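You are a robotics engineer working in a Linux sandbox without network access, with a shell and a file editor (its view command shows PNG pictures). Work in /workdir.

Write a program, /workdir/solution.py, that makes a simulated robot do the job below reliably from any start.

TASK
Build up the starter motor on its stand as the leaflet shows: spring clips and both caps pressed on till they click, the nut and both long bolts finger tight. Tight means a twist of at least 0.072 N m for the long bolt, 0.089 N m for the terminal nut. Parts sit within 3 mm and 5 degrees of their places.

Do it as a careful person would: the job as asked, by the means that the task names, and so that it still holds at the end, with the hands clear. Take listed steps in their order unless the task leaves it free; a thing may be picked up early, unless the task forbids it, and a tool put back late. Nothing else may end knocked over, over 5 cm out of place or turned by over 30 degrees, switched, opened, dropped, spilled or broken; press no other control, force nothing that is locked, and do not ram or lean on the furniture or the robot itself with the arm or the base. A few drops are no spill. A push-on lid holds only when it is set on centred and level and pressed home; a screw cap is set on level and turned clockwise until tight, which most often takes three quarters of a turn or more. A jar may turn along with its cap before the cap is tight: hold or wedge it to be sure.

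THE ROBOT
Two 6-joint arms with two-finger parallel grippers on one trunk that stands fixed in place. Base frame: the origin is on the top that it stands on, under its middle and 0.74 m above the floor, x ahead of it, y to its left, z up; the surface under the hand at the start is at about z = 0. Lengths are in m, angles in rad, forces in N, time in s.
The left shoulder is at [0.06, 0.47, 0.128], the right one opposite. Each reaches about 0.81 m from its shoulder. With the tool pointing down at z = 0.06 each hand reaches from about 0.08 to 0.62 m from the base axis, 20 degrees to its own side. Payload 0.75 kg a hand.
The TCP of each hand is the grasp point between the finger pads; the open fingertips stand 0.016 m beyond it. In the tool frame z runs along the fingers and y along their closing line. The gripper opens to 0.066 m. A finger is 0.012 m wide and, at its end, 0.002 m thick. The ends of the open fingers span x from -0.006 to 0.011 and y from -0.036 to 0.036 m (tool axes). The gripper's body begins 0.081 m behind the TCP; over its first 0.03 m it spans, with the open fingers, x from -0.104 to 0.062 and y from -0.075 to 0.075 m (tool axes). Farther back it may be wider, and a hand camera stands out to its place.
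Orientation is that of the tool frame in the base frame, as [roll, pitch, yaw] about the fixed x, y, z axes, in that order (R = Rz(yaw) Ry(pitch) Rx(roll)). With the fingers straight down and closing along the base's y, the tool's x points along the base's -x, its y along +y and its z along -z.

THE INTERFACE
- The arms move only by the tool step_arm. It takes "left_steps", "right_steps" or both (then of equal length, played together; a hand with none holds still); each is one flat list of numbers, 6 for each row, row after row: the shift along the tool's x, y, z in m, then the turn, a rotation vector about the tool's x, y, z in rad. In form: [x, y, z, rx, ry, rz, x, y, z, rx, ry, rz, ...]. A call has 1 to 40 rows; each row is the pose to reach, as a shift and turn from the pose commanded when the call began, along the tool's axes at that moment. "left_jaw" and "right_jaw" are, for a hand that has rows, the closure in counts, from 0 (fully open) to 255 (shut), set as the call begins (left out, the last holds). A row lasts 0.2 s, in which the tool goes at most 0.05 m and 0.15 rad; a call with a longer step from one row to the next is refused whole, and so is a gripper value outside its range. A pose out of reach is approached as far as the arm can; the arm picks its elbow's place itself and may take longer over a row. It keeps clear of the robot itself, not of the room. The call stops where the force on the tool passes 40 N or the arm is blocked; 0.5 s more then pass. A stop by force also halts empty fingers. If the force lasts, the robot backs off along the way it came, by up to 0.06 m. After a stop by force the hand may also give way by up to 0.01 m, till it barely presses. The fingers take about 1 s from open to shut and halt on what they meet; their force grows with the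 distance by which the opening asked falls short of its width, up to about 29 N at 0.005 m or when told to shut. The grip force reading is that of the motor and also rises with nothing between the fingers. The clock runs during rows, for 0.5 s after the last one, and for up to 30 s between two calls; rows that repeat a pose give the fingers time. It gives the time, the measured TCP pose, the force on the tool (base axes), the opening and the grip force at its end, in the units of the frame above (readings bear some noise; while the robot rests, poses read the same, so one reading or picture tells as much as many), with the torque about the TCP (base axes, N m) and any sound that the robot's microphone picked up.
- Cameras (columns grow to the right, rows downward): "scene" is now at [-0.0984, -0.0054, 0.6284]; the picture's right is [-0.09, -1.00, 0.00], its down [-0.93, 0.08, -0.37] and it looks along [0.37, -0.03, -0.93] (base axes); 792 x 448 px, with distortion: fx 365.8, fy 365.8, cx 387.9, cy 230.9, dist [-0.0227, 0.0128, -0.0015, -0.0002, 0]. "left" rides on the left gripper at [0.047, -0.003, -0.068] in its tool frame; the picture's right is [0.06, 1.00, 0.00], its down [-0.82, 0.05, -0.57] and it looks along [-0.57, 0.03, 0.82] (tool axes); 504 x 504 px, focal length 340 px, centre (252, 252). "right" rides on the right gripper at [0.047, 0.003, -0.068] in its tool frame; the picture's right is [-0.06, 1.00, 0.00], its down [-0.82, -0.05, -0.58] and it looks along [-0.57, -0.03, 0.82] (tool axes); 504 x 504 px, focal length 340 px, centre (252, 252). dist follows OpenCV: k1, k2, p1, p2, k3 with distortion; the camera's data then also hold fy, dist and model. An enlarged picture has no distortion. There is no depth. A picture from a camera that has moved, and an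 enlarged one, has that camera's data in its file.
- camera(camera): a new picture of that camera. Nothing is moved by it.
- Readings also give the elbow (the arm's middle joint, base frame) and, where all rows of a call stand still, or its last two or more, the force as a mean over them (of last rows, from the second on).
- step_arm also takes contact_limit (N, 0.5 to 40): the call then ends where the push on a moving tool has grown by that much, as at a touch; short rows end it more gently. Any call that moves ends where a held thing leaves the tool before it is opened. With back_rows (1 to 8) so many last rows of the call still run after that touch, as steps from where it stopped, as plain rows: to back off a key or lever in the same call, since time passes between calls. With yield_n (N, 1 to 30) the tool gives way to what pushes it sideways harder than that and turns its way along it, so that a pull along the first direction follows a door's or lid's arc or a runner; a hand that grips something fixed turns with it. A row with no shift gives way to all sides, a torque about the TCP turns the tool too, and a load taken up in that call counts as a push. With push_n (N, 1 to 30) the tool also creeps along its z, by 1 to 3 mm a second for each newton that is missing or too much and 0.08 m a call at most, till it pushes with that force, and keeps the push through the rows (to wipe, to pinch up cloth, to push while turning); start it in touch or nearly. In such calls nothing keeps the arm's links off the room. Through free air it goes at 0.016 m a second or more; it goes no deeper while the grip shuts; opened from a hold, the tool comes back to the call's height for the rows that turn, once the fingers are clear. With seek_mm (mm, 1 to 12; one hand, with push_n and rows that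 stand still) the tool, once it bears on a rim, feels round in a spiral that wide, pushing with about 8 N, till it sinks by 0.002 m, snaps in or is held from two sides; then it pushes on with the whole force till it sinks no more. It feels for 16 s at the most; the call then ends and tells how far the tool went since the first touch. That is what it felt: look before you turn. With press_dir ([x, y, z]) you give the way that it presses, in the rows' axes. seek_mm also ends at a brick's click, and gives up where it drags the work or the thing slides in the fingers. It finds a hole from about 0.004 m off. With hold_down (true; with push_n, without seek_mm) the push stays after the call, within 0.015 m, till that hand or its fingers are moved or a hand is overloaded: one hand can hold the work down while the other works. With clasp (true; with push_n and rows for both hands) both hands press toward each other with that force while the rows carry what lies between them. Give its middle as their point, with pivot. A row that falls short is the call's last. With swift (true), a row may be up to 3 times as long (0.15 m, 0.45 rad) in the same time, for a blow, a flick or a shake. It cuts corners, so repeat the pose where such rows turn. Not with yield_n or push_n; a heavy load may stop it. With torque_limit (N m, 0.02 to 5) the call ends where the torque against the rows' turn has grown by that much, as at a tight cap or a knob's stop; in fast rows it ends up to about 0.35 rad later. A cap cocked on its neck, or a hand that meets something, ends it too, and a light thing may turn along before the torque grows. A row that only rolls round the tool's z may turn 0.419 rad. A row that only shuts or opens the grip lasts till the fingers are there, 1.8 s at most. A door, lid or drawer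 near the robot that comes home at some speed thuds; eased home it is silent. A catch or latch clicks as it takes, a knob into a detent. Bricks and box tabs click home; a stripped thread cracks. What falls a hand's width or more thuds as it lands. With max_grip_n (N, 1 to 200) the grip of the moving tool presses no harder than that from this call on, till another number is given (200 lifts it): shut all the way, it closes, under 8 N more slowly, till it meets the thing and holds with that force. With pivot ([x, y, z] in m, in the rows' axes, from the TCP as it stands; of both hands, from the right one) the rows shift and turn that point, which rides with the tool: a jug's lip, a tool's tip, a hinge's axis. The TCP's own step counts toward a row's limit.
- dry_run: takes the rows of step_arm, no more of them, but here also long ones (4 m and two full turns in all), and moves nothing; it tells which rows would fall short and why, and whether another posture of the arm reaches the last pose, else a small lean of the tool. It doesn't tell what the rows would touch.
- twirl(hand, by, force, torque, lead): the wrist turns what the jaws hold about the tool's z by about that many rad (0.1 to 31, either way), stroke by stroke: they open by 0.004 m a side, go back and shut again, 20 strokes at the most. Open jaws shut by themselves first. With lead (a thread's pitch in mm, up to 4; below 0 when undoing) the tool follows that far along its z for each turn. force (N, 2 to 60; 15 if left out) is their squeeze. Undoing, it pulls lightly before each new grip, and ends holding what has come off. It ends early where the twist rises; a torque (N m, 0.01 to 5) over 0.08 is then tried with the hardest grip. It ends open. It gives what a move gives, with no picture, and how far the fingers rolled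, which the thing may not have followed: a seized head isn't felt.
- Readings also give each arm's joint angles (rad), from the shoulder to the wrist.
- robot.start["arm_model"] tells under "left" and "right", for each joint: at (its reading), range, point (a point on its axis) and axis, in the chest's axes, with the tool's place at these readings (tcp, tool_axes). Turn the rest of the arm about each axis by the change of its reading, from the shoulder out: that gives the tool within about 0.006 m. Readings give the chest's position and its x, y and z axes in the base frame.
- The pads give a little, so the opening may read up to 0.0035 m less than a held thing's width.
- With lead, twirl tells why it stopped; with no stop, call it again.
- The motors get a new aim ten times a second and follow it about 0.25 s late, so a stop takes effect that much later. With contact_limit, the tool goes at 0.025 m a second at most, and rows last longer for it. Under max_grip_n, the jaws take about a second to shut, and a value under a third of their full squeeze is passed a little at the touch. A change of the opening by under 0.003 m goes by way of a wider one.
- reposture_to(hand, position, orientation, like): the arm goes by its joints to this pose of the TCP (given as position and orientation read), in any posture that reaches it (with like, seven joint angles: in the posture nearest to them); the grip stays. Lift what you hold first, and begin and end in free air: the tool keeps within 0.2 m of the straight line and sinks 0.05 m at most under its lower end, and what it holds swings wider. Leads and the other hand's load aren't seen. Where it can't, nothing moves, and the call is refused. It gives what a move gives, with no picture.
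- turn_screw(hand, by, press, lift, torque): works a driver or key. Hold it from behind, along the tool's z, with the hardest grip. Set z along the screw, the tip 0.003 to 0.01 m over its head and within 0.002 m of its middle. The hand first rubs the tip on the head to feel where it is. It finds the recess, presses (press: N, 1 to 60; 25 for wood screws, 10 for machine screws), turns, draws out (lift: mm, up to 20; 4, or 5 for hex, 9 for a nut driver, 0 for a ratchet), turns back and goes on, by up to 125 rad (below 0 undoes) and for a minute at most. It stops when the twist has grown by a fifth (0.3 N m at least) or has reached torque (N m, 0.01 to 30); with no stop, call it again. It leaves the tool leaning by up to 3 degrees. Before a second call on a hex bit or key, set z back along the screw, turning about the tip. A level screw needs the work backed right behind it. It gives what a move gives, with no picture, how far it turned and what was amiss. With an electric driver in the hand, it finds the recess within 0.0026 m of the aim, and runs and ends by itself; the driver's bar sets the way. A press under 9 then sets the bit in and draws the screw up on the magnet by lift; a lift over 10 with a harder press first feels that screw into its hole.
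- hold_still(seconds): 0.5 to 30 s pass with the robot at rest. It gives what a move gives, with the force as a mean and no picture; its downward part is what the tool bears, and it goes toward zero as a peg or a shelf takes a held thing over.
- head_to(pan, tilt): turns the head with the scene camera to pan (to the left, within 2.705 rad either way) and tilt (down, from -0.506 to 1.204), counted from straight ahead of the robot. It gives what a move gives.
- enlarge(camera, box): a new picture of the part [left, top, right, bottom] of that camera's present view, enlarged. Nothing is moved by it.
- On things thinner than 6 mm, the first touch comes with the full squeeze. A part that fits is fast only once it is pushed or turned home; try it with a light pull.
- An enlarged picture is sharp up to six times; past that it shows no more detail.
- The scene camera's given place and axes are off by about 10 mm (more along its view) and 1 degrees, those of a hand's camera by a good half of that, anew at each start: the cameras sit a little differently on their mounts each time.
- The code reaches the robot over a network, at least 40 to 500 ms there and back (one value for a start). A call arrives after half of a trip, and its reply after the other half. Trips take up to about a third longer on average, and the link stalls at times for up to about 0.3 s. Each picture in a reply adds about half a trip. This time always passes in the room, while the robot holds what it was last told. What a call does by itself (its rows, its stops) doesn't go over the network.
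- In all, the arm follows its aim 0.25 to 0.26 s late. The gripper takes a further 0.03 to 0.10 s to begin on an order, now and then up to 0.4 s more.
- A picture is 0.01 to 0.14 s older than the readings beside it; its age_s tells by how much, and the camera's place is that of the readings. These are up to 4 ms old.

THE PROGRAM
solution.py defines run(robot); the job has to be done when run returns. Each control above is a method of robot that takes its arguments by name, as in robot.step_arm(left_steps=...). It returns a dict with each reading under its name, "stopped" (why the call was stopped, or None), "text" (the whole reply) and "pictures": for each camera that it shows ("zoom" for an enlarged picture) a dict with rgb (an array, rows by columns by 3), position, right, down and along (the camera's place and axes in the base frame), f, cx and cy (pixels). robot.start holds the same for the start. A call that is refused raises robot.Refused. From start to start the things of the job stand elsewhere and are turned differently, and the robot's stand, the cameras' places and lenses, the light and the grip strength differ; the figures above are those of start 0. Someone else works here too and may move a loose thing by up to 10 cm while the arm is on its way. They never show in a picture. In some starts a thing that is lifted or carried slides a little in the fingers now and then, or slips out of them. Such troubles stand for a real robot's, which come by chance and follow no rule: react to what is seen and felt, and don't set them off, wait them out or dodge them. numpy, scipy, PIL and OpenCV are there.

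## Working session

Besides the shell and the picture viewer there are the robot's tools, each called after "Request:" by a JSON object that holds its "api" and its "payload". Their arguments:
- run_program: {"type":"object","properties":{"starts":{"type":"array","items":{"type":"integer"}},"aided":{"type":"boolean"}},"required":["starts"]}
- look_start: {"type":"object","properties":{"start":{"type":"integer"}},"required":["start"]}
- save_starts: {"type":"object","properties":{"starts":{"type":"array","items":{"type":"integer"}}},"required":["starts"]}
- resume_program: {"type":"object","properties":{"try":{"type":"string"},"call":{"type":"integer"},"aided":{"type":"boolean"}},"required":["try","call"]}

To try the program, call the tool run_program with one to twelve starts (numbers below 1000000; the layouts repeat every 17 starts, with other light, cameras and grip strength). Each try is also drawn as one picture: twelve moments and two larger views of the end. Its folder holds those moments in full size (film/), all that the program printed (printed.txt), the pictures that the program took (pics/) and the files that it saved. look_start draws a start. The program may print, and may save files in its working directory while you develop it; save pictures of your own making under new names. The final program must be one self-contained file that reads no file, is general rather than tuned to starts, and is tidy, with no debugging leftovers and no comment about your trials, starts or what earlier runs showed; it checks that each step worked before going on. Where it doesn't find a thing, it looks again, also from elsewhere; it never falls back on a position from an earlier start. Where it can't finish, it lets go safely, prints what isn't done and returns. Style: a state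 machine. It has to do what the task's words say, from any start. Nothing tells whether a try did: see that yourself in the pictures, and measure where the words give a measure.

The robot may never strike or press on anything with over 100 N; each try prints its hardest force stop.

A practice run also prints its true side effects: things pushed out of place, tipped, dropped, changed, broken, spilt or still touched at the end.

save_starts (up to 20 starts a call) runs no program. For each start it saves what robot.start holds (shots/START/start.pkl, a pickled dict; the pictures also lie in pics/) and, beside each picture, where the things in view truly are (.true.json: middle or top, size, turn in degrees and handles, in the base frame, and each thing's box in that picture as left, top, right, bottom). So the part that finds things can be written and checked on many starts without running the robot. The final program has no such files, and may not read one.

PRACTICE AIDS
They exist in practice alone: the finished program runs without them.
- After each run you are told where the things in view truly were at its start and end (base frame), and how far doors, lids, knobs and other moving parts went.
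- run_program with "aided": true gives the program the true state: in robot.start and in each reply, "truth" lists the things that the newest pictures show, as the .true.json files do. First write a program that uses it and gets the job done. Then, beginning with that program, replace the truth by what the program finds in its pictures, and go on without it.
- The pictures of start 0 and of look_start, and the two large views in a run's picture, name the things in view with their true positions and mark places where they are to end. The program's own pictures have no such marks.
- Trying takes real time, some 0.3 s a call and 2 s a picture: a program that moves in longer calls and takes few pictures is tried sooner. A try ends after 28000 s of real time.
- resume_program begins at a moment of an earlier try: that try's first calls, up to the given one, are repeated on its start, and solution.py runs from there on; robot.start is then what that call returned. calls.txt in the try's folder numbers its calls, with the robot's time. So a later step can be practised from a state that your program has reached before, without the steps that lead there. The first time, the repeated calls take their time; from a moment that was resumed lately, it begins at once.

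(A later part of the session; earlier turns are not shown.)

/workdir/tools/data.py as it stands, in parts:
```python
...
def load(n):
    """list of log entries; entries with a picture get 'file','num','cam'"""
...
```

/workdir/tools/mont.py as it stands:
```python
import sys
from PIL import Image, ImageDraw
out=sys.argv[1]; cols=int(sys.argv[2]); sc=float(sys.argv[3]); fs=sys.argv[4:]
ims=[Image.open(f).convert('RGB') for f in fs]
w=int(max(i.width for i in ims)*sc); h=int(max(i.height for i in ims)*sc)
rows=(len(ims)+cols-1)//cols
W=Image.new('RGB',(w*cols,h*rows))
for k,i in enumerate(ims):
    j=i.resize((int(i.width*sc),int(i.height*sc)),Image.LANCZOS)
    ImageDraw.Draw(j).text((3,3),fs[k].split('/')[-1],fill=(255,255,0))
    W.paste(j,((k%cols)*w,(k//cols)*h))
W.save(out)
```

```bash
cd /workdir && cat src/50_arm.py
```

```text
# ---------------------------------------------------------------- one arm

class Trouble(Exception):
    """A step did not go as it should."""


def upright(x, y, z, yaw=0.0, lean=0.0):
    """A tool pose with the fingers down; at yaw 0 its camera looks ahead, and a lean makes it look steeper."""
    return flat(x, y, z, yaw) @ pose(turn=(0, np.pi + lean, 0))


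class Arm:
    """Moves one hand to true poses.

    The readings come from the motors, so a Kalman filter learns from pictures how the true hand lies to
    them. The joints are soft and stick, so each is commanded past its aim by what it is known to trail.
    """

    BASE, ZEROS, SAG, MOUNT, PLAY = slice(0, 4), slice(4, 10), slice(10, 13), slice(13, 19), slice(19, 25)
    PLAY_SIZE = 0.0008
    OPEN = 66.0

    def __init__(self, robot, side, room):
        self.robot, self.side, self.room = robot, side, room
        self.load, self.load_name = np.zeros((0, 3)), None
        model, start = robot.start["arm_model"][side], robot.start
        self.joints = [j for j, axis in enumerate(model["axis"]) if np.any(axis)]
        chest = np.eye(4)
        chest[:3, :3], chest[:3, 3] = np.transpose(start["chest axes"]), 1000 * np.array(start["chest position"])
        self.axes = np.array(model["axis"])[self.joints] @ chest[:3, :3].T
        self.axes /= np.linalg.norm(self.axes, axis=1)[:, None]
        self.pivots = apply(chest, 1000 * np.array(model["point"])[self.joints])
        self.rest, self.limits = np.array(model["at"])[self.joints], np.array(model["range"])[self.joints]
        self.q = self.rest.copy()
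        self.rest_pose = self.command = self._read_pose(start)
        self.lens = inv(self.rest_pose) @ View(start["pictures"][side]).T
        self.x = np.zeros(25)
        self.P = np.diag(np.r_[15, 15, 1.5, 0.025, [0.02] * 3, [0.04] * 3, [0.004] * 3,
                               [4.0] * 3, [0.01] * 3, [self.PLAY_SIZE] * 6] ** 2)
        self.heading, self.trim = np.zeros(6), np.zeros(6)
        self.reply, self.width, self.heard = start, 1000 * start[side + "_width"], ""

    def _read_pose(self, reply):
        turn = Rotation.from_euler("xyz", reply[self.side + "_orientation"]).as_rotvec()
        return pose(1000 * np.array(reply[self.side + "_position"]), turn)

    def chain(self, q):
        """The tool pose at these joint angles, each joint's pivot, and how each joint moves the tool."""
        T, pivots, axes = np.eye(4), [], []
        for axis, pivot, turn in zip(self.axes, self.pivots, q - self.rest):
            pivots.append(apply(T, pivot))
            axes.append(T[:3, :3] @ axis)
            step = pose(turn=axis * turn)
            step[:3, 3] = pivot - step[:3, :3] @ pivot
            T = T @ step
        T, pivots, axes = T @ self.rest_pose, np.array(pivots), np.array(axes)
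        return T, pivots, np.c_[np.cross(axes, T[:3, 3] - pivots), axes].T

    def solve(self, T, q):
        """The joint angles near q that give this pose by the plain chain, or None."""
        for _ in range(25):
            now, _, J = self.chain(q)
            error = np.r_[T[:3, 3] - now[:3, 3], rotvec(T @ inv(now))]
            if np.abs(error[:3]).max() < 0.005 and np.abs(error[3:]).max() < 2e-5:
                return q
            step = np.linalg.lstsq(J, error, rcond=None)[0]
            q = q + step * min(1.0, 0.4 / np.abs(step).max())
        return None

    def loads(self, q):
        """How hard the arm's weight bears on shoulder, elbow and wrist, each about 1 at full stretch."""
        T, pivots, J = self.chain(q)
        out = np.cross(J[3:, 1], (0, 0, 1))
        upper, fore, hand = np.diff(np.vstack([pivots[[1, 2, 4]], T[:3, 3]]) @ out)
        return np.array([(1.3 * upper + fore + 0.3 * hand) / 500, (fore + 0.3 * hand) / 300, hand / 200])

    def _slack(self, q, x):
        slack = x[self.ZEROS] + x[self.PLAY]
        slack[[1, 2, 4]] += x[self.SAG] * self.loads(q)
        return slack

    def _base(self, x):
        return flat(180, 0) @ flat(*x[self.BASE]) @ flat(-180, 0)

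    def tool_at(self, q, x=None):
        x = self.x if x is None else x
        return self._base(x) @ self.chain(q + self._slack(q, x))[0]

    def mount(self, x=None):
        error = (self.x if x is None else x)[self.MOUNT]
        return self.lens @ pose(error[:3], error[3:])

    @property
    def tool(self):
        return self.tool_at(self.q)

    def joints_for(self, T, q=None):
        """The readings at which the tool truly stands at T, or None where it cannot."""
        q = self.q if q is None else q
        bent = self.solve(inv(self._base(self.x)) @ T, q + self._slack(q, self.x))
        if bent is None:
            return None
        found = bent - self._slack(bent, self.x)
        spare = lambda a: np.minimum(a - self.limits[:, 0], self.limits[:, 1] - a)
        return found if (spare(found) > np.minimum(0.05, spare(q) - 0.01)).all() else None

    def reach(self, T):
        """The readings for a pose anywhere on the table, with the elbow up, or None."""
        q = np.array([0, 0, 1.5, 0, 1.6, 0])
        bearing = lambda U: np.arctan2(*(apply(U, (0, 0, -200)) - self.pivots[0])[1::-1])
        q[0] = wrap(bearing(T) - bearing(self.chain(q)[0])) * np.sign(self.axes[0, 2])
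        U, _, J = self.chain(q)
        q[5] = np.clip(wrap(yaw_of(T @ inv(U))) * np.sign(J[5, 5]), -2.9, 2.9)
        return self.joints_for(T, q)

    def _sensitivity(self, predict):
        T = predict(self.x)
        return T, np.array([twist(inv(T) @ predict(self.x + d)) * 1e5 for d in np.eye(25) * 1e-5]).T

    def _camera_at(self, x):
        return self.tool_at(self.q, x) @ self.mount(x)

    def camera_doubt(self):
        """The camera's pose, and its covariance in the camera's own axes."""
        T, H = self._sensitivity(self._camera_at)
        return T, H @ self.P @ H.T

    def _learn(self, predict, seen, cov):
        before = self.x.copy()
        for _ in range(3):
            T, H = self._sensitivity(predict)
            gain = self.P @ H.T @ np.linalg.inv(H @ self.P @ H.T + cov)
            self.x = before + gain @ (twist(inv(T) @ seen) + H @ (self.x - before))
        self.P = self.P - gain @ H @ self.P
        self.P = (self.P + self.P.T) / 2

    def learn_camera(self, seen, cov):
        self._learn(self._camera_at, seen, cov + spread(0.08, 0.08, 0.08, 0.03, 0.03, 0.03))

    def learn_mount(self, seen, cov):
        self._learn(self.mount, seen, cov + spread(0.1, 0.1, 0.1, 0.05, 0.05, 0.05))

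    def _note(self, reading):
        q = self.solve(reading, self.q)
        keep = np.ones(25)
        keep[self.PLAY] = np.exp(-np.abs(q - self.q).max() / 0.3)
        self.x = self.x * keep
        self.P = self.P * np.outer(keep, keep) + np.diag((1 - keep ** 2) * self.PLAY_SIZE ** 2)
        self.q = q

    def take(self, reply):
        """Takes in the readings of a reply."""
        self.reply, self.width = reply, 1000 * reply[self.side + "_width"]
        reading = self._read_pose(reply)
        if np.abs(np.array(reply[self.side + "_joint angles"])[self.joints] - self.q).max() > 0.5:
            self.q = np.array(reply[self.side + "_joint angles"])[self.joints]
            self.x[self.PLAY] = 0
        self._note(reading)
        if "commanded pose is now the measured" in reply["text"]:
            self.command, self.heading = reading, np.zeros(6)
        return reply

    def picture(self, box=None):
        """A view from the hand's camera, of the whole field or enlarged."""
        if box is None:
            picture = self.robot.camera(camera=self.side)["pictures"][self.side]
        else:
            picture = self.robot.enlarge(camera=self.side, box=box)["pictures"]["zoom"]
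        view = View(picture)
        self._note(view.T @ inv(self.lens))
        view.T = self._camera_at(self.x)
        return view

    def lag(self, q, heading):
        """How far each joint's command has to lead it, moving the given way (0: amid its dead band)."""
        load = self.loads(q)[0]
        droop = np.array([0, 6 - 24 * load, 0, 0, 0, 0])
        friction = np.array([1.7, 6 + 13.5 * abs(load), 5.5, 2.6, 3.8, 2.5])
        return (droop + friction * heading) / 1000 + self.trim

    def send(self, commands, jaw=None, **options):
        """Plays a list of commanded poses, one a row, with further rows where a step is too long."""
        rows, last = [], self.command
        for T in commands:
            step = twist(inv(last) @ T)
            n = int(max(np.linalg.norm(step[:3]) / 48, np.linalg.norm(step[3:]) / 0.145)) + 1
            rows += [last @ pose(step[:3] * i / n, step[3:] * i / n) for i in range(1, n + 1)]
            last = T
        if jaw is not None:
            options[self.side + "_jaw"] = int(round(np.clip(255 * (1 - jaw / self.OPEN), 0, 255)))
        while rows:
            steps = np.array([twist(inv(self.command) @ T) for T in rows[:40]])
            sudden = np.flatnonzero(np.linalg.norm(np.diff(steps[:, 3:], axis=0), axis=1) > 0.149)
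            n = sudden[0] + 1 if len(sudden) else len(steps)
            options[self.side + "_steps"] = (steps[:n] * (0.001, 0.001, 0.001, 1, 1, 1)).ravel().tolist()
            reply = self.robot.step_arm(**options)
            self.command, rows = rows[n - 1], rows[n:]
            self.take(reply)
            if "out of reach" in reply["text"]:
                self.regain_command()
                raise Trouble(f"the {self.side} arm fell short of a pose")
            if reply["stopped"]:
                break
        return self.reply

    def regain_command(self):
        """Gives the arm a known commanded pose again, where it stands."""
        T = self.chain(self.q + self.lag(self.q, np.zeros(6)))[0]
        turn = Rotation.from_matrix(T[:3, :3]).as_euler("xyz")
        reply = self.robot.reposture_to(hand=self.side, position=(T[:3, 3] / 1000).tolist(), orientation=turn.tolist(),
                                        like=list(self.reply[self.side + "_joint angles"]))
        self.command, self.heading = T, np.zeros(6)
        self.take(reply)

    def line(self, goals, pace=40.0, q=None):
        """Joint angles along straight lines through the goals, pace mm apart."""
        q = self.q if q is None else q
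        last, path = self.tool_at(q), []
        for goal in goals:
            shift, turn = goal[:3, 3] - last[:3, 3], rotvec(goal @ inv(last))
            n = int(max(np.linalg.norm(shift) / pace, np.linalg.norm(turn) / min(0.12, pace / 150))) + 1
            for i in range(1, n + 1):
                T = pose(last[:3, 3] + shift * i / n, turn * i / n)
                T[:3, :3] = T[:3, :3] @ last[:3, :3]
                q = self.joints_for(T, q)
                if q is None:
                    raise Trouble(f"the {self.side} hand cannot reach a pose")
                path.append(q)
            last = goal
        return path

    def swing(self, start, end):
        """Joint angles that go evenly from start to end, a row apart."""
        poses = [self.chain(start + (end - start) * t)[0] for t in np.linspace(0, 1, 7)]
        steps = np.array([twist(inv(a) @ b) for a, b in zip(poses, poses[1:])])
        n = int(6 * max(np.linalg.norm(steps[:, :3], axis=1).max() / 44, np.linalg.norm(steps[:, 3:], axis=1).max() / 0.135)) + 1
        return [start + (end - start) * i / n for i in range(1, n + 1)]

    def gap(self, q, hand, without=()):
        """How near the arm, the given points of its hand and its load come to anything."""
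        T, pivots, _ = self.chain(q + self._slack(q, self.x))
        base = self._base(self.x)
        joints = np.vstack([pivots[2:5], apply(T, (0, 0, -130))])
        links = np.vstack([np.linspace(a, b, 6) for a, b in zip(joints, joints[1:])])
        without = tuple(without) + (self.load_name,)
        points = apply(base @ T, np.vstack([hand, self.load]))
        return min(self.room.gap(points, without), self.room.gap(apply(base, links), without) - 40 + 15)

    def raised(self, q, height):
        """The way straight up from q to this height, or as far as the arm gets."""
        T, path = self.tool_at(q), []
        for z in np.linspace(T[2, 3], height, int(max(height - T[2, 3], 0) / 42 + 1.99))[1:]:
            q = self.joints_for(flat(0, 0, z - T[2, 3]) @ T, q)
            if q is None or q[2] < 0.3:
                break
            path.append(q)
        return path

    def route(self, end, width, margin=12.0):
        """The lowest clear way to the joint angles end: up, across and down."""
        hand = hand_points(max(width, self.width))
        levels = [self.tool[2, 3], self.tool_at(end)[2, 3]]
        margin = min(margin, 0.8 * max(min(self.gap(q, hand) for q in (self.q, end)), 5.0))
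        for detour in (False, True):
            for height in [min(levels)] + list(np.arange(max(levels), 400, 30)):
                up, down = self.raised(self.q, height), self.raised(end, height)
                stops = [(up or [self.q])[-1], (down or [end])[-1]]
                if detour:
                    middle = self.reach(upright(170, np.sign(self.pivots[0, 1]) * 230, max(height, 150)))
                    stops[1:1] = [np.r_[middle[:5], stop[5]] for stop in stops]
                across = [q for a, b in zip(stops, stops[1:]) for q in self.swing(a, b)]
                if all(self.gap(q, hand) > margin for q in stops[:1] + across):
                    return up + across + (down[-2::-1] + [end] if down else [])
        raise Trouble(f"the {self.side} hand finds no clear way")

    def follow(self, path, rest=1, jaw=None, **options):
        """Leads each joint along the path by what it trails."""
        last, commands = self.q, []
        for q in path:
            moving = np.abs(q - last) > 0.0007
            self.heading = np.where(moving, np.sign(q - last), self.heading)
            last = np.where(moving, q, last)
            commands.append(self.chain(q + self.lag(q, self.heading))[0])
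        return self.send(commands + commands[-1:] * rest, jaw, **options)

    def move(self, *goals, pace=40.0, **options):
        """Goes through the true poses in straight lines."""
        return self.follow(self.line(goals, pace), **options)

    def travel(self, goal, jaw=None, rest=2):
        """Goes to a pose by a clear way."""
        end = self.reach(goal)
        if end is None:
            raise Trouble(f"the {self.side} hand cannot reach a pose")
        if self.follow(self.route(end, jaw or 0), rest, jaw)["stopped"]:
            raise Trouble(f"the {self.side} arm met something on its way")

    def miss(self, goal, point=(0, 0, 0)):
        """How far a point of the tool is from where it would be with the tool at goal."""
        return apply(goal, point) - apply(self.tool, point)
```

```bash
cd /workdir && cat src/55_table.py t13.py exp4.py exp3.py tools/build.sh tools/rec.py tools/data.py tools/lib.py tools/fake.py
```

```text
# ---------------------------------------------------------------- what lies where

@dataclass(eq=False)
class Part:
    kind: Kind
    T: np.ndarray


class Table:
    """Keeps track of the stand, of the parts on it and of the loose ones."""

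    def __init__(self, robot):
        self.robot, self.room = robot, Room()
        self.stand, self.fitted, self.loose = None, {}, []
        self.correction = np.eye(4)
        self.room.put("table", np.eye(4), [(0, 0, 900, 900, 0, 0)])
        self.put_robot(np.eye(4))

    def put_robot(self, T):
        self.room.put("pole", T, [(0, 0, 0, 0, 50, 22), (0, 0, 0, 0, 35, 60), (0, 0, 0, 0, 27, 700)])
        for side, y in (("left", 470), ("right", -470)):
            self.room.put(side, T, [(60, y, 0, 0, 110, 22), (60, y, 0, 0, 68, 430), (-60, y, 40, 40, 15, 80)])

    def put(self, part, T):
        part.T = T
        self.room.put(part, flat(*T[:3, 3], yaw_of(T)), part.kind.blocks)

    def forget(self, part):
        self.room.things.pop(part, None)
        self.loose = [other for other in self.loose if other is not part]

    def base_of(self, step):
        """The fitted part that gives this step's part its place."""
        return next((part for part in self.fitted.values() if part.kind is step.on), None)

    def seat(self, step):
        base = self.base_of(step).T if step.on else self.stand
        return flat(*base[:3, 3], yaw_of(base)) @ flat(*step.seat)

    def motor(self, but=None):
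        """The stand with all that is fitted to it, as one shape in the stand's frame."""
        shape = Shape()
        shape.add(STAND, np.eye(4))
        for part in self.fitted.values():
            if part is not but:
                shape.add(part.kind.shape, inv(self.stand) @ part.T)
        return shape

    def overview(self):
        """The whole picture of the head's camera, and enlarged ones of the table's left and right half."""
        views = [View(self.robot.camera(camera="scene")["pictures"]["scene"])]
        for xs, ys in (((-70, 470), (-100, 430)), ((-70, 430), (100, -440))):
            corners = views[0].project([(x, y, 0) for x in xs for y in ys])
            box = np.clip([corners.min(0), corners.max(0)], 0, views[0].size).astype(int)
            views.append(View(self.robot.enlarge(camera="scene", box=box.ravel().tolist())["pictures"]["zoom"]))
        for view in views:
            view.T = self.correction @ view.T
        return views

    def find_stand(self, views):
        """Finds the stand, and by it how the head's camera truly sits."""
        fits = []
        for _, at in patches(views[0], (0.61, 0.1, -0.43), 70, 4)[:2]:
            guess = flat(at[0] + 10, at[1] + 20)
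            cov = carried(spread(10, 10, 18, 1, 1, 1), inv(guess) @ views[0].T) + spread(18, 18, 0.1, 0.01, 0.01, 8)
            seeds = [guess @ flat(0, 0, z, yaw) for yaw in np.radians(range(-21, 22, 3)) for z in (-15, 15)]
            fit = locate(views[1:], STAND, guess, cov, seeds=seeds, tries=4)
            fits.append(refine(views[1:], STAND, fit.T, fit.T, cov, reaches=(3, 2, 1.5)))
        fit = max(fits, key=lambda fit: fit.score, default=None)
        if fit is None or fit.score < 0.45:
            raise Trouble("the stand is not to be seen")
        self.stand = flat(*fit.T[:2, 3], 0, yaw_of(fit.T))
        self.correction = self.stand @ inv(fit.T)
        for view in views:
            view.T = self.correction @ view.T
        self.room.put("stand", self.stand, [(0, -20, 70, 95, 0, 10), (-4, 0, 41, 37, 9, 58), (0, 0, 0, 0, 37, 81.5),
                                            (0, 0, 43, 0, 7.5, 81.5), (0, -71.2, 0, 0, 22, 141), (0, -45, 0, 10, 20, 81),
                                            (*BIG_STUD, 0, 0, 4, 162), (*SMALL_STUD, 0, 0, 4, 151)])

    def find_leaflet(self, view):
        """The leaflet is white and leans back from its lower edge."""
        red, blue, light = view.tint.transpose(2, 0, 1)
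        white = ((light > -0.05) & (red > 0.1) & (red < 0.3) & (blue > -0.05)).astype(np.uint8)
        _, labels, stats, middles = cv2.connectedComponentsWithStats(white)
        for n in np.argsort(-stats[1:, cv2.CC_STAT_AREA])[:4] + 1:
            x, y, _ = view.on_level(middles[n], 100)
            if x > 300 and abs(y) < 350:
                columns = np.flatnonzero((labels == n).any(0))
                lowest = len(labels) - 1 - (labels == n)[::-1].argmax(0)[columns]
                slope, row = siegelslopes(lowest, columns)
                along = columns[np.abs(row + slope * columns - lowest) < 2.5]
                a, b = (view.on_level((column, row + slope * column), 0) for column in along[[0, -1]])
                T = flat(*(a + b)[:2] / 2, 0, np.arctan2(b[0] - a[0], a[1] - b[1]))
                half = np.linalg.norm(b - a) / 2 + 5
                self.room.put("leaflet", T, [(0.58 * z + 60, 0, 65, half, 0, z + 10) for z in range(0, 300, 20)])
                return

    def find_rack(self, view):
        """Finds the wooden rack; gives the places of its holes, the armature's first."""
        self.room.things.pop("rack", None)
        fits = [locate([view], RACK, flat(*at[:2]), spread(15, 15, 1, 0.3, 0.3, 30),
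                       seeds=[flat(*at[:2], 0, yaw) for yaw in np.radians(range(-90, 90, 6))])
                for _, at in patches(view, (0.4, -0.12, -0.5), 45, 40)[:2]]
        fit = max(fits, key=lambda fit: fit.score, default=None)
        if fit is None or fit.score < 0.25:
            raise Trouble("the rack is not to be seen")
        T = flat(*fit.T[:2, 3], 0, wrap(yaw_of(fit.T), np.pi))
        self.room.put("rack", T, [(0, 0, 32, 75, 0, 54)])
        return T

    def find_in_rack(self, view, wanted):
        rack = self.find_rack(view)
        for kind, y in RACK_HOLES:
            if kind in wanted:
                hole = rack @ flat(0, y, 4)
                fit = locate([view], kind.shape, hole, spread(2, 2, 1.5, 0.7, 0.7, 30), [(RACK, rack, 0)],
                             [hole @ flat(0, 0, 0, turn) for turn in kind.turns(15)])
                if fit.score > 0.3:
                    self.add(kind, fit.T, wanted)

    def add(self, kind, T, wanted):
        self.loose.append(Part(kind, T))
        self.put(self.loose[-1], T)
        wanted.remove(kind)

    def sightings(self, view, kind, count):
        """Where parts of this kind seem to stand in one view, each with how well it fits."""
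        found, eye = [], view.T[:3, 3]
        places = [(plain, at) for plain, at in patches(view, kind.tint, kind.radius, 0.7 * kind.height)[:60]
                  if -60 < at[0] < 520 and abs(at[1]) < 520 and not self.room.screens(at, eye)]
        for plain, at in places[:count + 3]:
            guess, off = flat(*at[:2]), 2 + kind.radius / 4
            fit = locate([view], kind.shape, guess, spread(off, off, 1, 0.4, 0.4, 1 + kind.period), (),
                         [guess @ flat(0, 0, 0, turn) for turn in kind.turns(12)])
            if fit.score > 0.4:
                found.append((fit.score + 0.5 * min(plain, 0.3), kind, fit.T))
        return found

    def find_loose(self, views, wanted):
        """Finds the wanted parts, the large ones first, and strikes them from that list."""
        for large in (True, False):
            kinds = {kind for kind in wanted if (kind.radius >= 20) == large and not kind.lean}
            found = [one for view in views for kind in kinds for one in self.sightings(view, kind, wanted.count(kind))]
            for merit, kind, T in sorted(found, key=lambda one: -one[0]):
                if kind in wanted and self.room.gap(T[None, :3, 3] + (0, 0, 3), ("table",)) > 0.3 * kind.radius:
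                    self.add(kind, flat(*T[:2, 3], 0, yaw_of(T)), wanted)

    def survey(self, wanted):
        """Looks over the table anew; gives the kinds that are wanted and were not found."""
        views, wanted = self.overview(), list(wanted)
        if self.stand is None:
            self.find_stand(views)
        for part in self.loose:
            self.forget(part)
        self.find_leaflet(views[0])
        self.find_in_rack(views[2], wanted)
        self.find_loose(views[1:], wanted)
        return wanted
import sys; sys.path.insert(0,'tools')
from lib import *
import time
class Rb:
    def __init__(s,L): s.p=[pic(e) for e in L if 'file' in e]
    def camera(s,camera): return dict(pictures=dict(scene=s.p.pop(0)))
    def enlarge(s,camera,box): return dict(pictures=dict(zoom=s.p.pop(0)))
NM={'drive pinion':pinion,'round centre plate':plate,'field housing':housing,'thrust collar':collar,'eared end cover':cover,'strapped brush holder':holder,'copper brush':brush,'spring clip':clip,'small armature':armature,'long bolt':bolt}
for n in (1,2,3,5,7,9,11,13):
    L=load(f'runs/011_start{n}'); T=Table(Rb(L)); t0=time.time(); miss=T.survey([s.kind for s in STEPS]); W=flat(185.5,5)@inv(T.stand)
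    tr=json.load(open(f'shots/{n}/pics/000_scene.true.json'))['things']; bad=[]
    for t in tr:
        k=NM[t['name']]; c=np.array(t['centre'])*1e3; y=np.radians(t['yaw']+(90 if k in(cover,holder) else 0)); G=flat(c[0],c[1],0,y)@flat(0,18*(k is holder))
        e=min([(np.linalg.norm((W@p.T)[:2,3]-G[:2,3]),np.degrees(wrap(yaw_of(W@p.T)-y,np.radians(k.period))) if k.period>60 else 0) for p in T.loose if p.kind is k],default=(99,0))
        if e[0]>3 or abs(e[1])>8: bad.append((k.name,np.round(e)))
    print(n,round(time.time()-t0,1),'missing',[k.name for k in miss],'bad',bad,[(p.kind.name[:5],(W@p.T)[:2,3].round()) for p in T.loose if p.kind in(nut,red_cap,grey_cap,bolt)],T.room.things['leaflet'][0,:5].round(1))
def main(robot):
    room=Room(); room.put('pole',np.eye(4),[(0,0,0,0,50,25),(0,0,0,0,35,700)]); room.put('all',np.eye(4),[(200,0,300,400,0,200)])
    A={h:Arm(robot,h,room) for h in('left','right')}
    r=robot.head_to(pan=0,tilt=1.2); note(list(r.get('pictures',{})))
    for h,sg in(('right',-1),('left',1)):
        a=A[h]; note(h,tw(a.tool)); a.travel(upright(210,330*sg,290,-sg*0.6),rest=0)
    v=View(robot.camera(camera='scene')['pictures']['scene'])
    for y0,y1,x0,x1 in((-120,420,-60,450),(80,-440,-50,380)):
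        p=v.project(np.array([(x,y,0) for x in(x0,x1) for y in(y0,y1)],float)); lo,hi=np.clip(p.min(0),0,v.size),np.clip(p.max(0),0,v.size)
        z=robot.enlarge(camera='scene',box=[int(k) for k in np.r_[lo,hi]])['pictures']['zoom']; note(lo,hi,z['rgb'].shape,z['f'],z['cx'],z['cy'])
def main(robot):
    truth={}
    for t in robot.start['truth']: truth.setdefault(t['name'],[]).append(t)
    sh=Shape(3); stand(sh,PP); S=flat(182,5)
    room=Room(); A={h:Arm(robot,h,room) for h in('left','right')}
    room.put('stand',S,[(0,-20,70,95,0,6),(0,0,45,37,9,56),(0,0,10,0,42,80),(0,-71,0,0,23,160)])
    room.put('pole',np.eye(4),[(0,0,0,0,50,25),(0,0,0,0,35,700)])
    room.put('bases',np.eye(4),[(60,470,0,0,105,20),(60,-470,0,0,105,20),(60,470,0,0,70,150),(60,-470,0,0,70,150)])
    room.put('rack',flat(260,-300),[(0,0,30,75,0,50)]); room.put('leaf',flat(460,30),[(0,0,90,190,0,320)])
    for k,ts in truth.items():
        for i,t in enumerate(ts): room.put(k+str(i),flat(*(np.array(t['centre'][:2])*1e3)),[(0,0,0,0,max(t['size'][:2])*520,t['foot_top_z'][1]*1e3)])
    at=lambda k: np.array(truth[k][0]['centre'])*1e3
    def aim(P,dist,yaw,lean,up=0.25):
        T=upright(0,0,0,yaw,lean); d=np.array([-0.57,0,0.82])+up*np.array([0.82,0,0.57]); d/=np.linalg.norm(d)
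        T[:3,3]=np.array(P)-T[:3,:3]@d*dist-T[:3,:3]@np.array([47,0,-68]); return T
    def shot(a,P=None,size=0):
        if P is None: v=a.picture()
        else:
            v=View(robot.start['pictures'][a.side],a.tool@a.mount()); c=v.project(np.array(P,float)); r=np.clip(size*v.f/np.linalg.norm(P-v.T[:3,3]),42,252); c=np.clip(c,r,504-r)
            v=a.picture([int(c[0]-r),int(c[1]-r),int(c[0]+r),int(c[1]+r)])
        LOG[-1].update(T=v.T,tool=a.tool,w=a.width,q=a.q); return v
    def see(a):
        v=shot(a); T,C=a.camera_doubt(); M=carry_over(inv(S)@T); C=M@(C+spread(.5,.5,.5,.2,.2,.2))@M.T; FR=[(fingers(a.width),a.tool,6)]
        seeds=[T@pose(turn=(0,0,x))@inv(T)@S for x in (0,-.04,.04)] if C[5,5]>0.0003 else None
        f=locate([v],sh,S,C,FR,seeds,tries=4); f=refine([v],sh,f.T,f.T,M@spread(20,20,20,5,5,5)@M.T,FR,(4,2,2))
        seen=S@inv(f.T)@T; N=carry_over(inv(T)@f.T)
        if f.score>0.3: a.learn_camera(seen,N@f.cov@N.T)
        LOG[-1]['seen']=seen
        note(a.side,round(f.score,2),f.count,'innov',tw(inv(T)@seen)); return v
    def see_fingers(a,v):
        M=a.mount(); v.T=M; N=carry_over(M); C=N@a.P[a.MOUNT,a.MOUNT]@N.T; F=fingers(a.width)
        f=locate([v],F,np.eye(4),C,tries=3); f=refine([v],F,f.T,f.T,spread(20,20,20,5,5,5),(),(3,2))
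        N=carry_over(inv(M)); seen=inv(f.T)@M
        if f.score>0.3: a.learn_mount(seen,N@f.cov@N.T)
        note('fingers',round(f.score,2),f.count,tw(f.T),np.sqrt(np.diag(f.cov))*[1,1,1,57,57,57],tw(a.mount()))
    def go(a,T,**k):
        q=a.reach(T)
        if q is None: note('no reach'); return False
        g=a.gap(q,hand_points(66))
        if g<10: note('no room',round(g)); return False
        try: a.travel(T,**k); return True
        except Trouble as t: note('trouble',t); return False
    for h,sg in(('right',1),('left',-1)):
        a=A[h]; robot.tag='cal'
        for k,(yaw,lean,dist) in enumerate([(0,0.1,300),(sg*1.5,0.1,270),(sg*1.3,-0.3,290),(-sg*1.2,0.4,280),(sg*2.4,0.1,270),(0,0.3,250)]):
            if go(a,aim((182,-15,70),dist,yaw,lean,0.15),rest=3):
                v=see(a); note('miss',a.miss(aim((182,-15,70),dist,yaw,lean,0.15)))
                if k in(0,3): see_fingers(a,v)
        note('x',a.x*np.r_[1,1,1,[1e3]*10,1,1,1,[1e3]*9])
        if h=='right':
            note(robot.dry_run(right_steps=[0,0,0.01,0,0,0])['text'])
            d=lambda: note('cmd-read',tw(inv(a.chain(a.q)[0])@a.command))
            d(); a.regain_command(); d(); note(a.reply['text'][-300:])
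            for dz in (20,-20): G=flat(0,0,dz)@a.tool; a.move(G,rest=2); note('after',a.miss(G))
            things=[('armature',(260,-253,115),85,230),('bolt',(260,-330,95),60,200)]
        else:
            things=[(k,at(k),s,d) for k,s,d in [('eared end cover',62,190),('strapped brush holder',62,160),('field housing',55,200),('drive pinion',34,150),('round centre plate',42,150)]]
        for name,P,size,dist in things:
            robot.tag=name; n=0
            for yaw,lean in [(0,-0.4),(-sg*0.9,0.0),(sg*1.2,0.5),(sg*1.4,-0.45),(sg*2.5,0.1),(sg*0.6,-0.2),(0,0.3),(-sg*1.5,-0.3),(sg*2.0,-0.3),(sg*1.5,0),(-sg*0.5,-0.5)]:
                if n<(3 if 'cover' in name else 5) and go(a,aim(P,dist,yaw,lean),rest=3): shot(a,np.array(P,float),size); n+=1
        go(a,upright(200,-330*sg,280,sg*0.8))
    robot.tag='other'; l,r=A['left'],A['right']
    go(l,upright(170,130,270,-1.57,-0.8),rest=3)
    for yaw,w in ((0,66),(1.57,66),(3.1,12),(0.8,12)):
        if go(r,upright(170,-170,200,yaw),jaw=w,rest=6): shot(l,r.tool[:3,3]+(0,0,80),150); LOG[-1]['other']=r.tool; LOG[-1]['w']=r.width; LOG[-1]['oq']=r.q
    pickle.dump({h:(a.x,a.P) for h,a in A.items()},open('cal.pkl','wb'))
#!/bin/bash
# build.sh exp.py : experiment build
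cd /workdir; cat src/[1-5]*.py tools/rec.py $1 > solution.py


# ---------------------------------------------------------------- development only
import pickle, time, traceback
np.set_printoptions(precision=2,suppress=True,linewidth=200)
LOG=[]; NOTE=open('note.txt','w')
def note(*a):
    print(LOG[-1]['n'] if LOG else 0,*a,file=NOTE); NOTE.flush()
def tw(T):
    t=twist(T); return np.r_[t[:3],np.degrees(t[3:])].round(2)
class Rec:
    def __init__(s,robot): s.r=robot; s.start=robot.start; s.n=0; s.tag=''; s.Refused=robot.Refused; s.keep('start',{},robot.start)
    def keep(s,name,k,r):
        e={a:b for a,b in r.items() if a!='pictures'}
        e['pictures']={c:{a:b for a,b in p.items() if a!='rgb'} for c,p in r.get('pictures',{}).items()}
        LOG.append(dict(n=s.n,call=name,args=dict(k),reply=e,tag=s.tag,wall=time.time()))
    def __getattr__(s,name):
        def f(**k):
            s.n+=1
            r=getattr(s.r,name)(**k); s.keep(name,k,r)
            if r.get('stopped'): note('STOPPED',name,r['stopped'])
            return r
        return f
def run(robot):
    try: main(Rec(robot))
    except Exception: note(traceback.format_exc()); print(traceback.format_exc()[-600:])
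    finally: pickle.dump(LOG,open('log.pkl','wb'))
import pickle,glob,json,os,numpy as np,cv2
np.set_printoptions(precision=4,suppress=True,linewidth=200)
def rundir(n): return glob.glob(f'/workdir/runs/{int(n):03d}_*')[0]
def load(n):
    """list of log entries; entries with a picture get 'file','num','cam'"""
    d=n if isinstance(n,str) else rundir(n)
    L=pickle.load(open(d+'/log.pkl','rb'))
    fs=sorted([f for f in glob.glob(d+'/pics/*.png') if not os.path.basename(f).startswith('000')],key=lambda f:int(os.path.basename(f).split('_')[0]))
    E=[e for e in L if e['call'] in('camera','enlarge')]
    if len(E)!=len(fs): print('mismatch',len(E),len(fs))
    for e,f in zip(E[::-1],fs[::-1]):
        e['file']=f; e['num']=int(os.path.basename(f).split('_')[0]); e['cam']=e['args']['camera']
    return L
def pic(e):
    p=dict(list(e['reply']['pictures'].values())[0]); p['rgb']=cv2.imread(e['file'])[:,:,::-1].copy(); return p
"""offline access to the sources"""
import glob,sys
sys.path.insert(0,'/workdir/tools')
from data import *
for _f in sorted(glob.glob('/workdir/src/[0-8]*.py')):
    exec(compile(open(_f).read(),_f,'exec'))
def overlay(view,items,sc=1,crop=None,label=None):
    im=cv2.resize(view.rgb[:,:,::-1],None,fx=sc,fy=sc,interpolation=cv2.INTER_CUBIC).copy()
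    cols=[(0,255,255),(255,0,255),(255,255,0),(0,255,0),(0,128,255)]
    allp=[]
    for k,it in enumerate(items):
        sh,T=it[:2]; t=Trace(view,sh,T,it[2] if len(it)>2 else ())
        for p in t.pixels:
            q=(p+0.5)*sc-0.5; x,y=int(round(q[0])),int(round(q[1])); im[y:y+1+(sc>1.9),x:x+1+(sc>1.9)]=cols[k%5]
        allp.append(t.pixels)
    if crop is not None:
        c=(np.vstack(allp[:1]).mean(0)*sc).astype(int) if len(allp[0]) else np.array(im.shape[1::-1])//2
        x=int(np.clip(c[0]-crop//2,0,max(0,im.shape[1]-crop))); y=int(np.clip(c[1]-crop//2,0,max(0,im.shape[0]-crop))); im=im[y:y+crop,x:x+crop].copy()
    if label: cv2.putText(im,str(label),(3,14),0,0.45,(255,255,255),1)
    return im
def sheet(ims,cols,out='/tmp/a.png'):
    h=max(i.shape[0] for i in ims); w=max(i.shape[1] for i in ims); rows=(len(ims)+cols-1)//cols
    W=np.zeros((h*rows,w*cols,3),np.uint8)
    for k,i in enumerate(ims): W[(k//cols)*h:(k//cols)*h+i.shape[0],(k%cols)*w:(k%cols)*w+i.shape[1]]=i
    cv2.imwrite(out,W)
def tw(T): 
    t=twist(T); return np.r_[t[:3],np.degrees(t[3:])].round(2)
"""kinematic stand-in for dry-running experiments offline (reach errors, typos)"""
import sys,pickle,json,numpy as np,os
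sys.path.insert(0,'/workdir'); os.makedirs('/tmp/fake',exist_ok=True); os.chdir('/tmp/fake')
import solution as S
from scipy.spatial.transform import Rotation
class F:
    Refused=RuntimeError
    def __init__(s):
        s.start=pickle.load(open('/workdir/shots/0/start.pkl','rb')); s.start['truth']=json.load(open('/workdir/shots/0/pics/000_scene.true.json'))['things']
        s.A={h:S.Arm(s,h,None) for h in('left','right')}; s.r=dict(s.start); s.cmd={h:a.command for h,a in s.A.items()}
    def step_arm(s,**k):
        for h,a in s.A.items():
            if h+'_steps' in k:
                st=np.reshape(k[h+'_steps'],(-1,6)); d=np.diff(np.vstack([np.zeros(6),st]),axis=0)
                assert len(st)<=40 and np.linalg.norm(d[:,:3],axis=1).max()<=.05 and np.linalg.norm(d[:,3:],axis=1).max()<=.15,'row too long'
                for r in st:
                    T=s.cmd[h]@S.pose(r[:3]*1e3,r[3:]); q=a.solve(T,a.q); a.q=a.q if q is None else q
                s.cmd[h]=T; a.q=a.q-a.lag(a.q,np.zeros(6))*0.5; T=a.chain(a.q)[0]
                s.r[h+'_position']=T[:3,3]/1e3; s.r[h+'_orientation']=Rotation.from_matrix(T[:3,:3]).as_euler('xyz'); s.r[h+'_joint angles']=np.insert(a.q,2,0)
        return dict(s.r,pictures={})
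    def camera(s,camera,name=None):
        p=dict(s.start['pictures'][camera])
        if camera!='scene':
            a=s.A[camera]; T=a.chain(a.q)[0]@a.lens; p.update(position=T[:3,3]/1e3,right=T[:3,0],down=T[:3,1],along=T[:3,2]); p['rgb']=p['rgb']*0
        return dict(stopped=None,text='',pictures={name or camera:p})
    def enlarge(s,camera,box): return s.camera(camera,'zoom')
    def __getattr__(s,n): return lambda **k: dict(s.r,pictures={})
S.run(F()); print(open("note.txt").read()[-2500:], len(S.LOG))
```

View /workdir/start0/pics/000_scene.png

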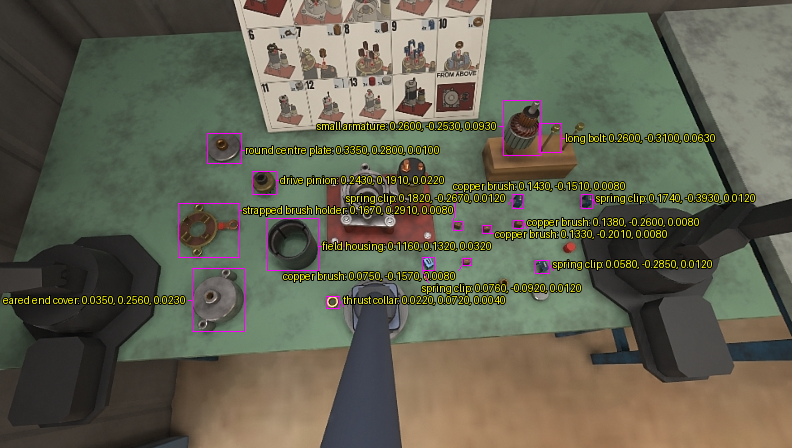

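```bash
cd /workdir && ls runs runs/011_start2 runs/011_start2/pics; time python t13.py; python -c "
import json
t=json.load(open('shots/0/pics/000_scene.true.json'))
print(t.keys())
for x in t['things']: print(x)
"
```

```text
runs:
002_start0
003_start0
004_start0
005_start0
006_start0
007_start0
008_start0
009_start0
010_start0
011_start1
011_start11
011_start13
011_start2
011_start3
011_start5
011_start7
011_start9

runs/011_start2:
calls.txt
film
film.png
log.pkl
note.txt
pics
printed.txt
solution.py

runs/011_start2/pics:
000_left.json
000_left.png
000_right.json
000_right.png
000_scene.json
000_scene.png
005_scene.json
005_scene.png
006_zoom.json
006_zoom.png
007_zoom.json
007_zoom.png
1 8.9 missing ['brush'] bad [('thrust collar', array([293.,   0.])), ('brush', array([83., 62.]))] [('long ', array([ 260., -311.])), ('long ', array([ 260., -351.])), ('red c', array([  23., -292.])), ('grey ', array([ -20., -240.])), ('termi', array([-6., 76.]))] [438.  -91.5  -0.3  65.  204.6]
2 8.8 missing ['armature', 'terminal nut', 'thrust collar', 'long bolt', 'long bolt'] bad [('armature', array([99,  0])), ('thrust collar', array([99,  0])), ('brush', array([  3., -89.])), ('long bolt', array([99,  0]))] [('red c', array([  43., -347.])), ('grey ', array([  -2., -260.]))] [437.6 -34.5  -0.1  65.  216.9]
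3 7.6 missing [] bad [('drive pinion', array([427.,   0.])), ('centre plate', array([601.,   0.])), ('armature', array([4., 0.]))] [('long ', array([ 260., -311.])), ('long ', array([ 260., -352.])), ('red c', array([ -18., -322.])), ('termi', array([-58.,  58.])), ('grey ', array([  25., -255.]))] [446.9 -28.8  -0.1  65.  217.2]
5 6.2 missing [] bad [('brush', array([ 1., 12.]))] [('long ', array([ 260., -311.])), ('long ', array([ 260., -352.])), ('red c', array([ -16., -297.])), ('termi', array([-16., -79.])), ('grey ', array([  40., -259.]))] [471.    2.1  -0.1  65.  217.9]
7 7.7 missing ['armature', 'terminal nut', 'long bolt', 'long bolt'] bad [('armature', array([99,  0])), ('spring clip', array([162., -36.])), ('long bolt', array([99,  0]))] [('red c', array([  -7., -333.])), ('grey ', array([  -8., -277.]))] [445.2 133.1   0.1  65.  216.8]
9 5.4 missing [] bad [('armature', array([3., 0.])), ('spring clip', array([106., -15.]))] [('long ', array([ 260., -310.])), ('long ', array([ 261., -351.])), ('red c', array([ 132., -300.])), ('termi', array([ -57., -115.])), ('grey ', array([  32., -277.]))] [434.7 151.    0.3  65.  217.1]
11 7.2 missing ['armature'] bad [('armature', array([99,  0]))] [('long ', array([ 261., -311.])), ('long ', array([ 260., -351.])), ('red c', array([  80., -312.])), ('termi', array([ -57., -252.])), ('grey ', array([  17., -280.]))] [466.9  94.   -0.   65.  216.8]
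13 8.1 missing [] bad [('armature', array([4., 0.]))] [('long ', array([ 261., -311.])), ('long ', array([ 261., -351.])), ('red c', array([  59., -326.])), ('grey ', array([  20., -155.])), ('termi', array([  91., -128.]))] [469.6 -33.5  -0.   65.  217.5]
dict_keys(['time_s', 'things'])
{'name': 'drive pinion', 'centre': [0.243, 0.191, 0.022], 'size': [0.04, 0.04, 0.043], 'yaw': -69.0, 'tilt': 0, 'foot_top_z': [0.0, 0.043], 'box': [252, 171, 276, 194]}
{'name': 'round centre plate', 'centre': [0.335, 0.28, 0.01], 'size': [0.063, 0.063, 0.019], 'yaw': -79.0, 'tilt': 0, 'foot_top_z': [0.0, 0.019], 'box': [207, 133, 241, 163]}
{'name': 'field housing', 'centre': [0.116, 0.132, 0.032], 'size': [0.07, 0.07, 0.064], 'yaw': -91.0, 'tilt': 0, 'foot_top_z': [0.0, 0.064], 'box': [267, 218, 318, 270]}
{'name': 'small armature', 'centre': [0.26, -0.253, 0.093], 'size': [0.049, 0.049, 0.178], 'yaw': -90.0, 'tilt': 0, 'foot_top_z': [0.004, 0.182], 'box': [503, 100, 540, 155]}
{'name': 'strapped brush holder', 'centre': [0.167, 0.291, 0.008], 'size': [0.106, 0.103, 0.016], 'yaw': -85.0, 'tilt': 0, 'foot_top_z': [0.0, 0.016], 'box': [178, 203, 239, 257]}
{'name': 'thrust collar', 'centre': [0.022, 0.072, 0.004], 'size': [0.019, 0.019, 0.007], 'yaw': -88.0, 'tilt': 0, 'foot_top_z': [0.0, 0.007], 'box': [326, 296, 339, 308]}
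{'name': 'eared end cover', 'centre': [0.035, 0.256, 0.023], 'size': [0.071, 0.101, 0.046], 'yaw': -110.0, 'tilt': 0, 'foot_top_z': [0.0, 0.046], 'box': [192, 268, 244, 331]}
{'name': 'copper brush', 'centre': [0.143, -0.151, 0.008], 'size': [0.012, 0.008, 0.016], 'yaw': -113.0, 'tilt': 0, 'foot_top_z': [0.0, 0.016], 'box': [453, 221, 462, 230]}
{'name': 'copper brush', 'centre': [0.138, -0.26, 0.008], 'size': [0.012, 0.008, 0.016], 'yaw': -110.0, 'tilt': 0, 'foot_top_z': [0.0, 0.016], 'box': [513, 220, 523, 228]}
{'name': 'copper brush', 'centre': [0.075, -0.157, 0.008], 'size': [0.012, 0.008, 0.016], 'yaw': -90.0, 'tilt': 0, 'foot_top_z': [0.0, 0.016], 'box': [462, 258, 471, 265]}
{'name': 'copper brush', 'centre': [0.133, -0.201, 0.008], 'size': [0.012, 0.008, 0.016], 'yaw': -96.0, 'tilt': 0, 'foot_top_z': [0.0, 0.016], 'box': [482, 225, 491, 233]}
{'name': 'spring clip', 'centre': [0.076, -0.092, 0.012], 'size': [0.012, 0.016, 0.024], 'yaw': -66.0, 'tilt': 0, 'foot_top_z': [0.0, 0.024], 'box': [422, 257, 434, 270]}
{'name': 'spring clip', 'centre': [0.182, -0.267, 0.012], 'size': [0.012, 0.016, 0.024], 'yaw': -106.0, 'tilt': 0, 'foot_top_z': [0.0, 0.024], 'box': [512, 194, 523, 208]}
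{'name': 'spring clip', 'centre': [0.058, -0.285, 0.012], 'size': [0.012, 0.016, 0.024], 'yaw': -76.0, 'tilt': 0, 'foot_top_z': [0.0, 0.024], 'box': [535, 260, 549, 273]}
{'name': 'spring clip', 'centre': [0.174, -0.393, 0.012], 'size': [0.012, 0.016, 0.024], 'yaw': -103.0, 'tilt': 0, 'foot_top_z': [0.0, 0.024], 'box': [581, 194, 592, 208]}
{'name': 'long bolt', 'centre': [0.26, -0.31, 0.063], 'size': [0.013, 0.013, 0.117], 'yaw': -90.0, 'tilt': 0, 'foot_top_z': [0.004, 0.121], 'box': [539, 123, 561, 152]}
real	1m1.760s
user	1m0.048s
sys	0m1.186s
```

```bash
cd /workdir && python tools/mont.py /tmp/a.png 2 1 runs/011_start2/pics/006_zoom.png runs/011_start2/pics/007_zoom.png runs/011_start3/pics/006_zoom.png runs/011_start7/pics/007_zoom.png; python -c "
import cv2; print(cv2.imread('/tmp/a.png').shape, cv2.imread('runs/011_start2/pics/006_zoom.png').shape,cv2.imread('runs/011_start2/pics/007_zoom.png').shape)"; cat runs/011_start2/note.txt
```

```text
(894, 1584, 3) (447, 792, 3) (447, 792, 3)
1 []
1 right [ 316.7  -274.2   307.3     0.15 -179.6     0.59]
2 left [ 397.2   469.3   303.9    -0.14 -179.43   -0.14]
5 [178.92 122.57] [446.98 325.4 ] (447, 792, 3) 649.5 563.5 238.9
6 [347.93 144.58] [604.53 320.27] (447, 792, 3) 748.6 172.8 219.7
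```

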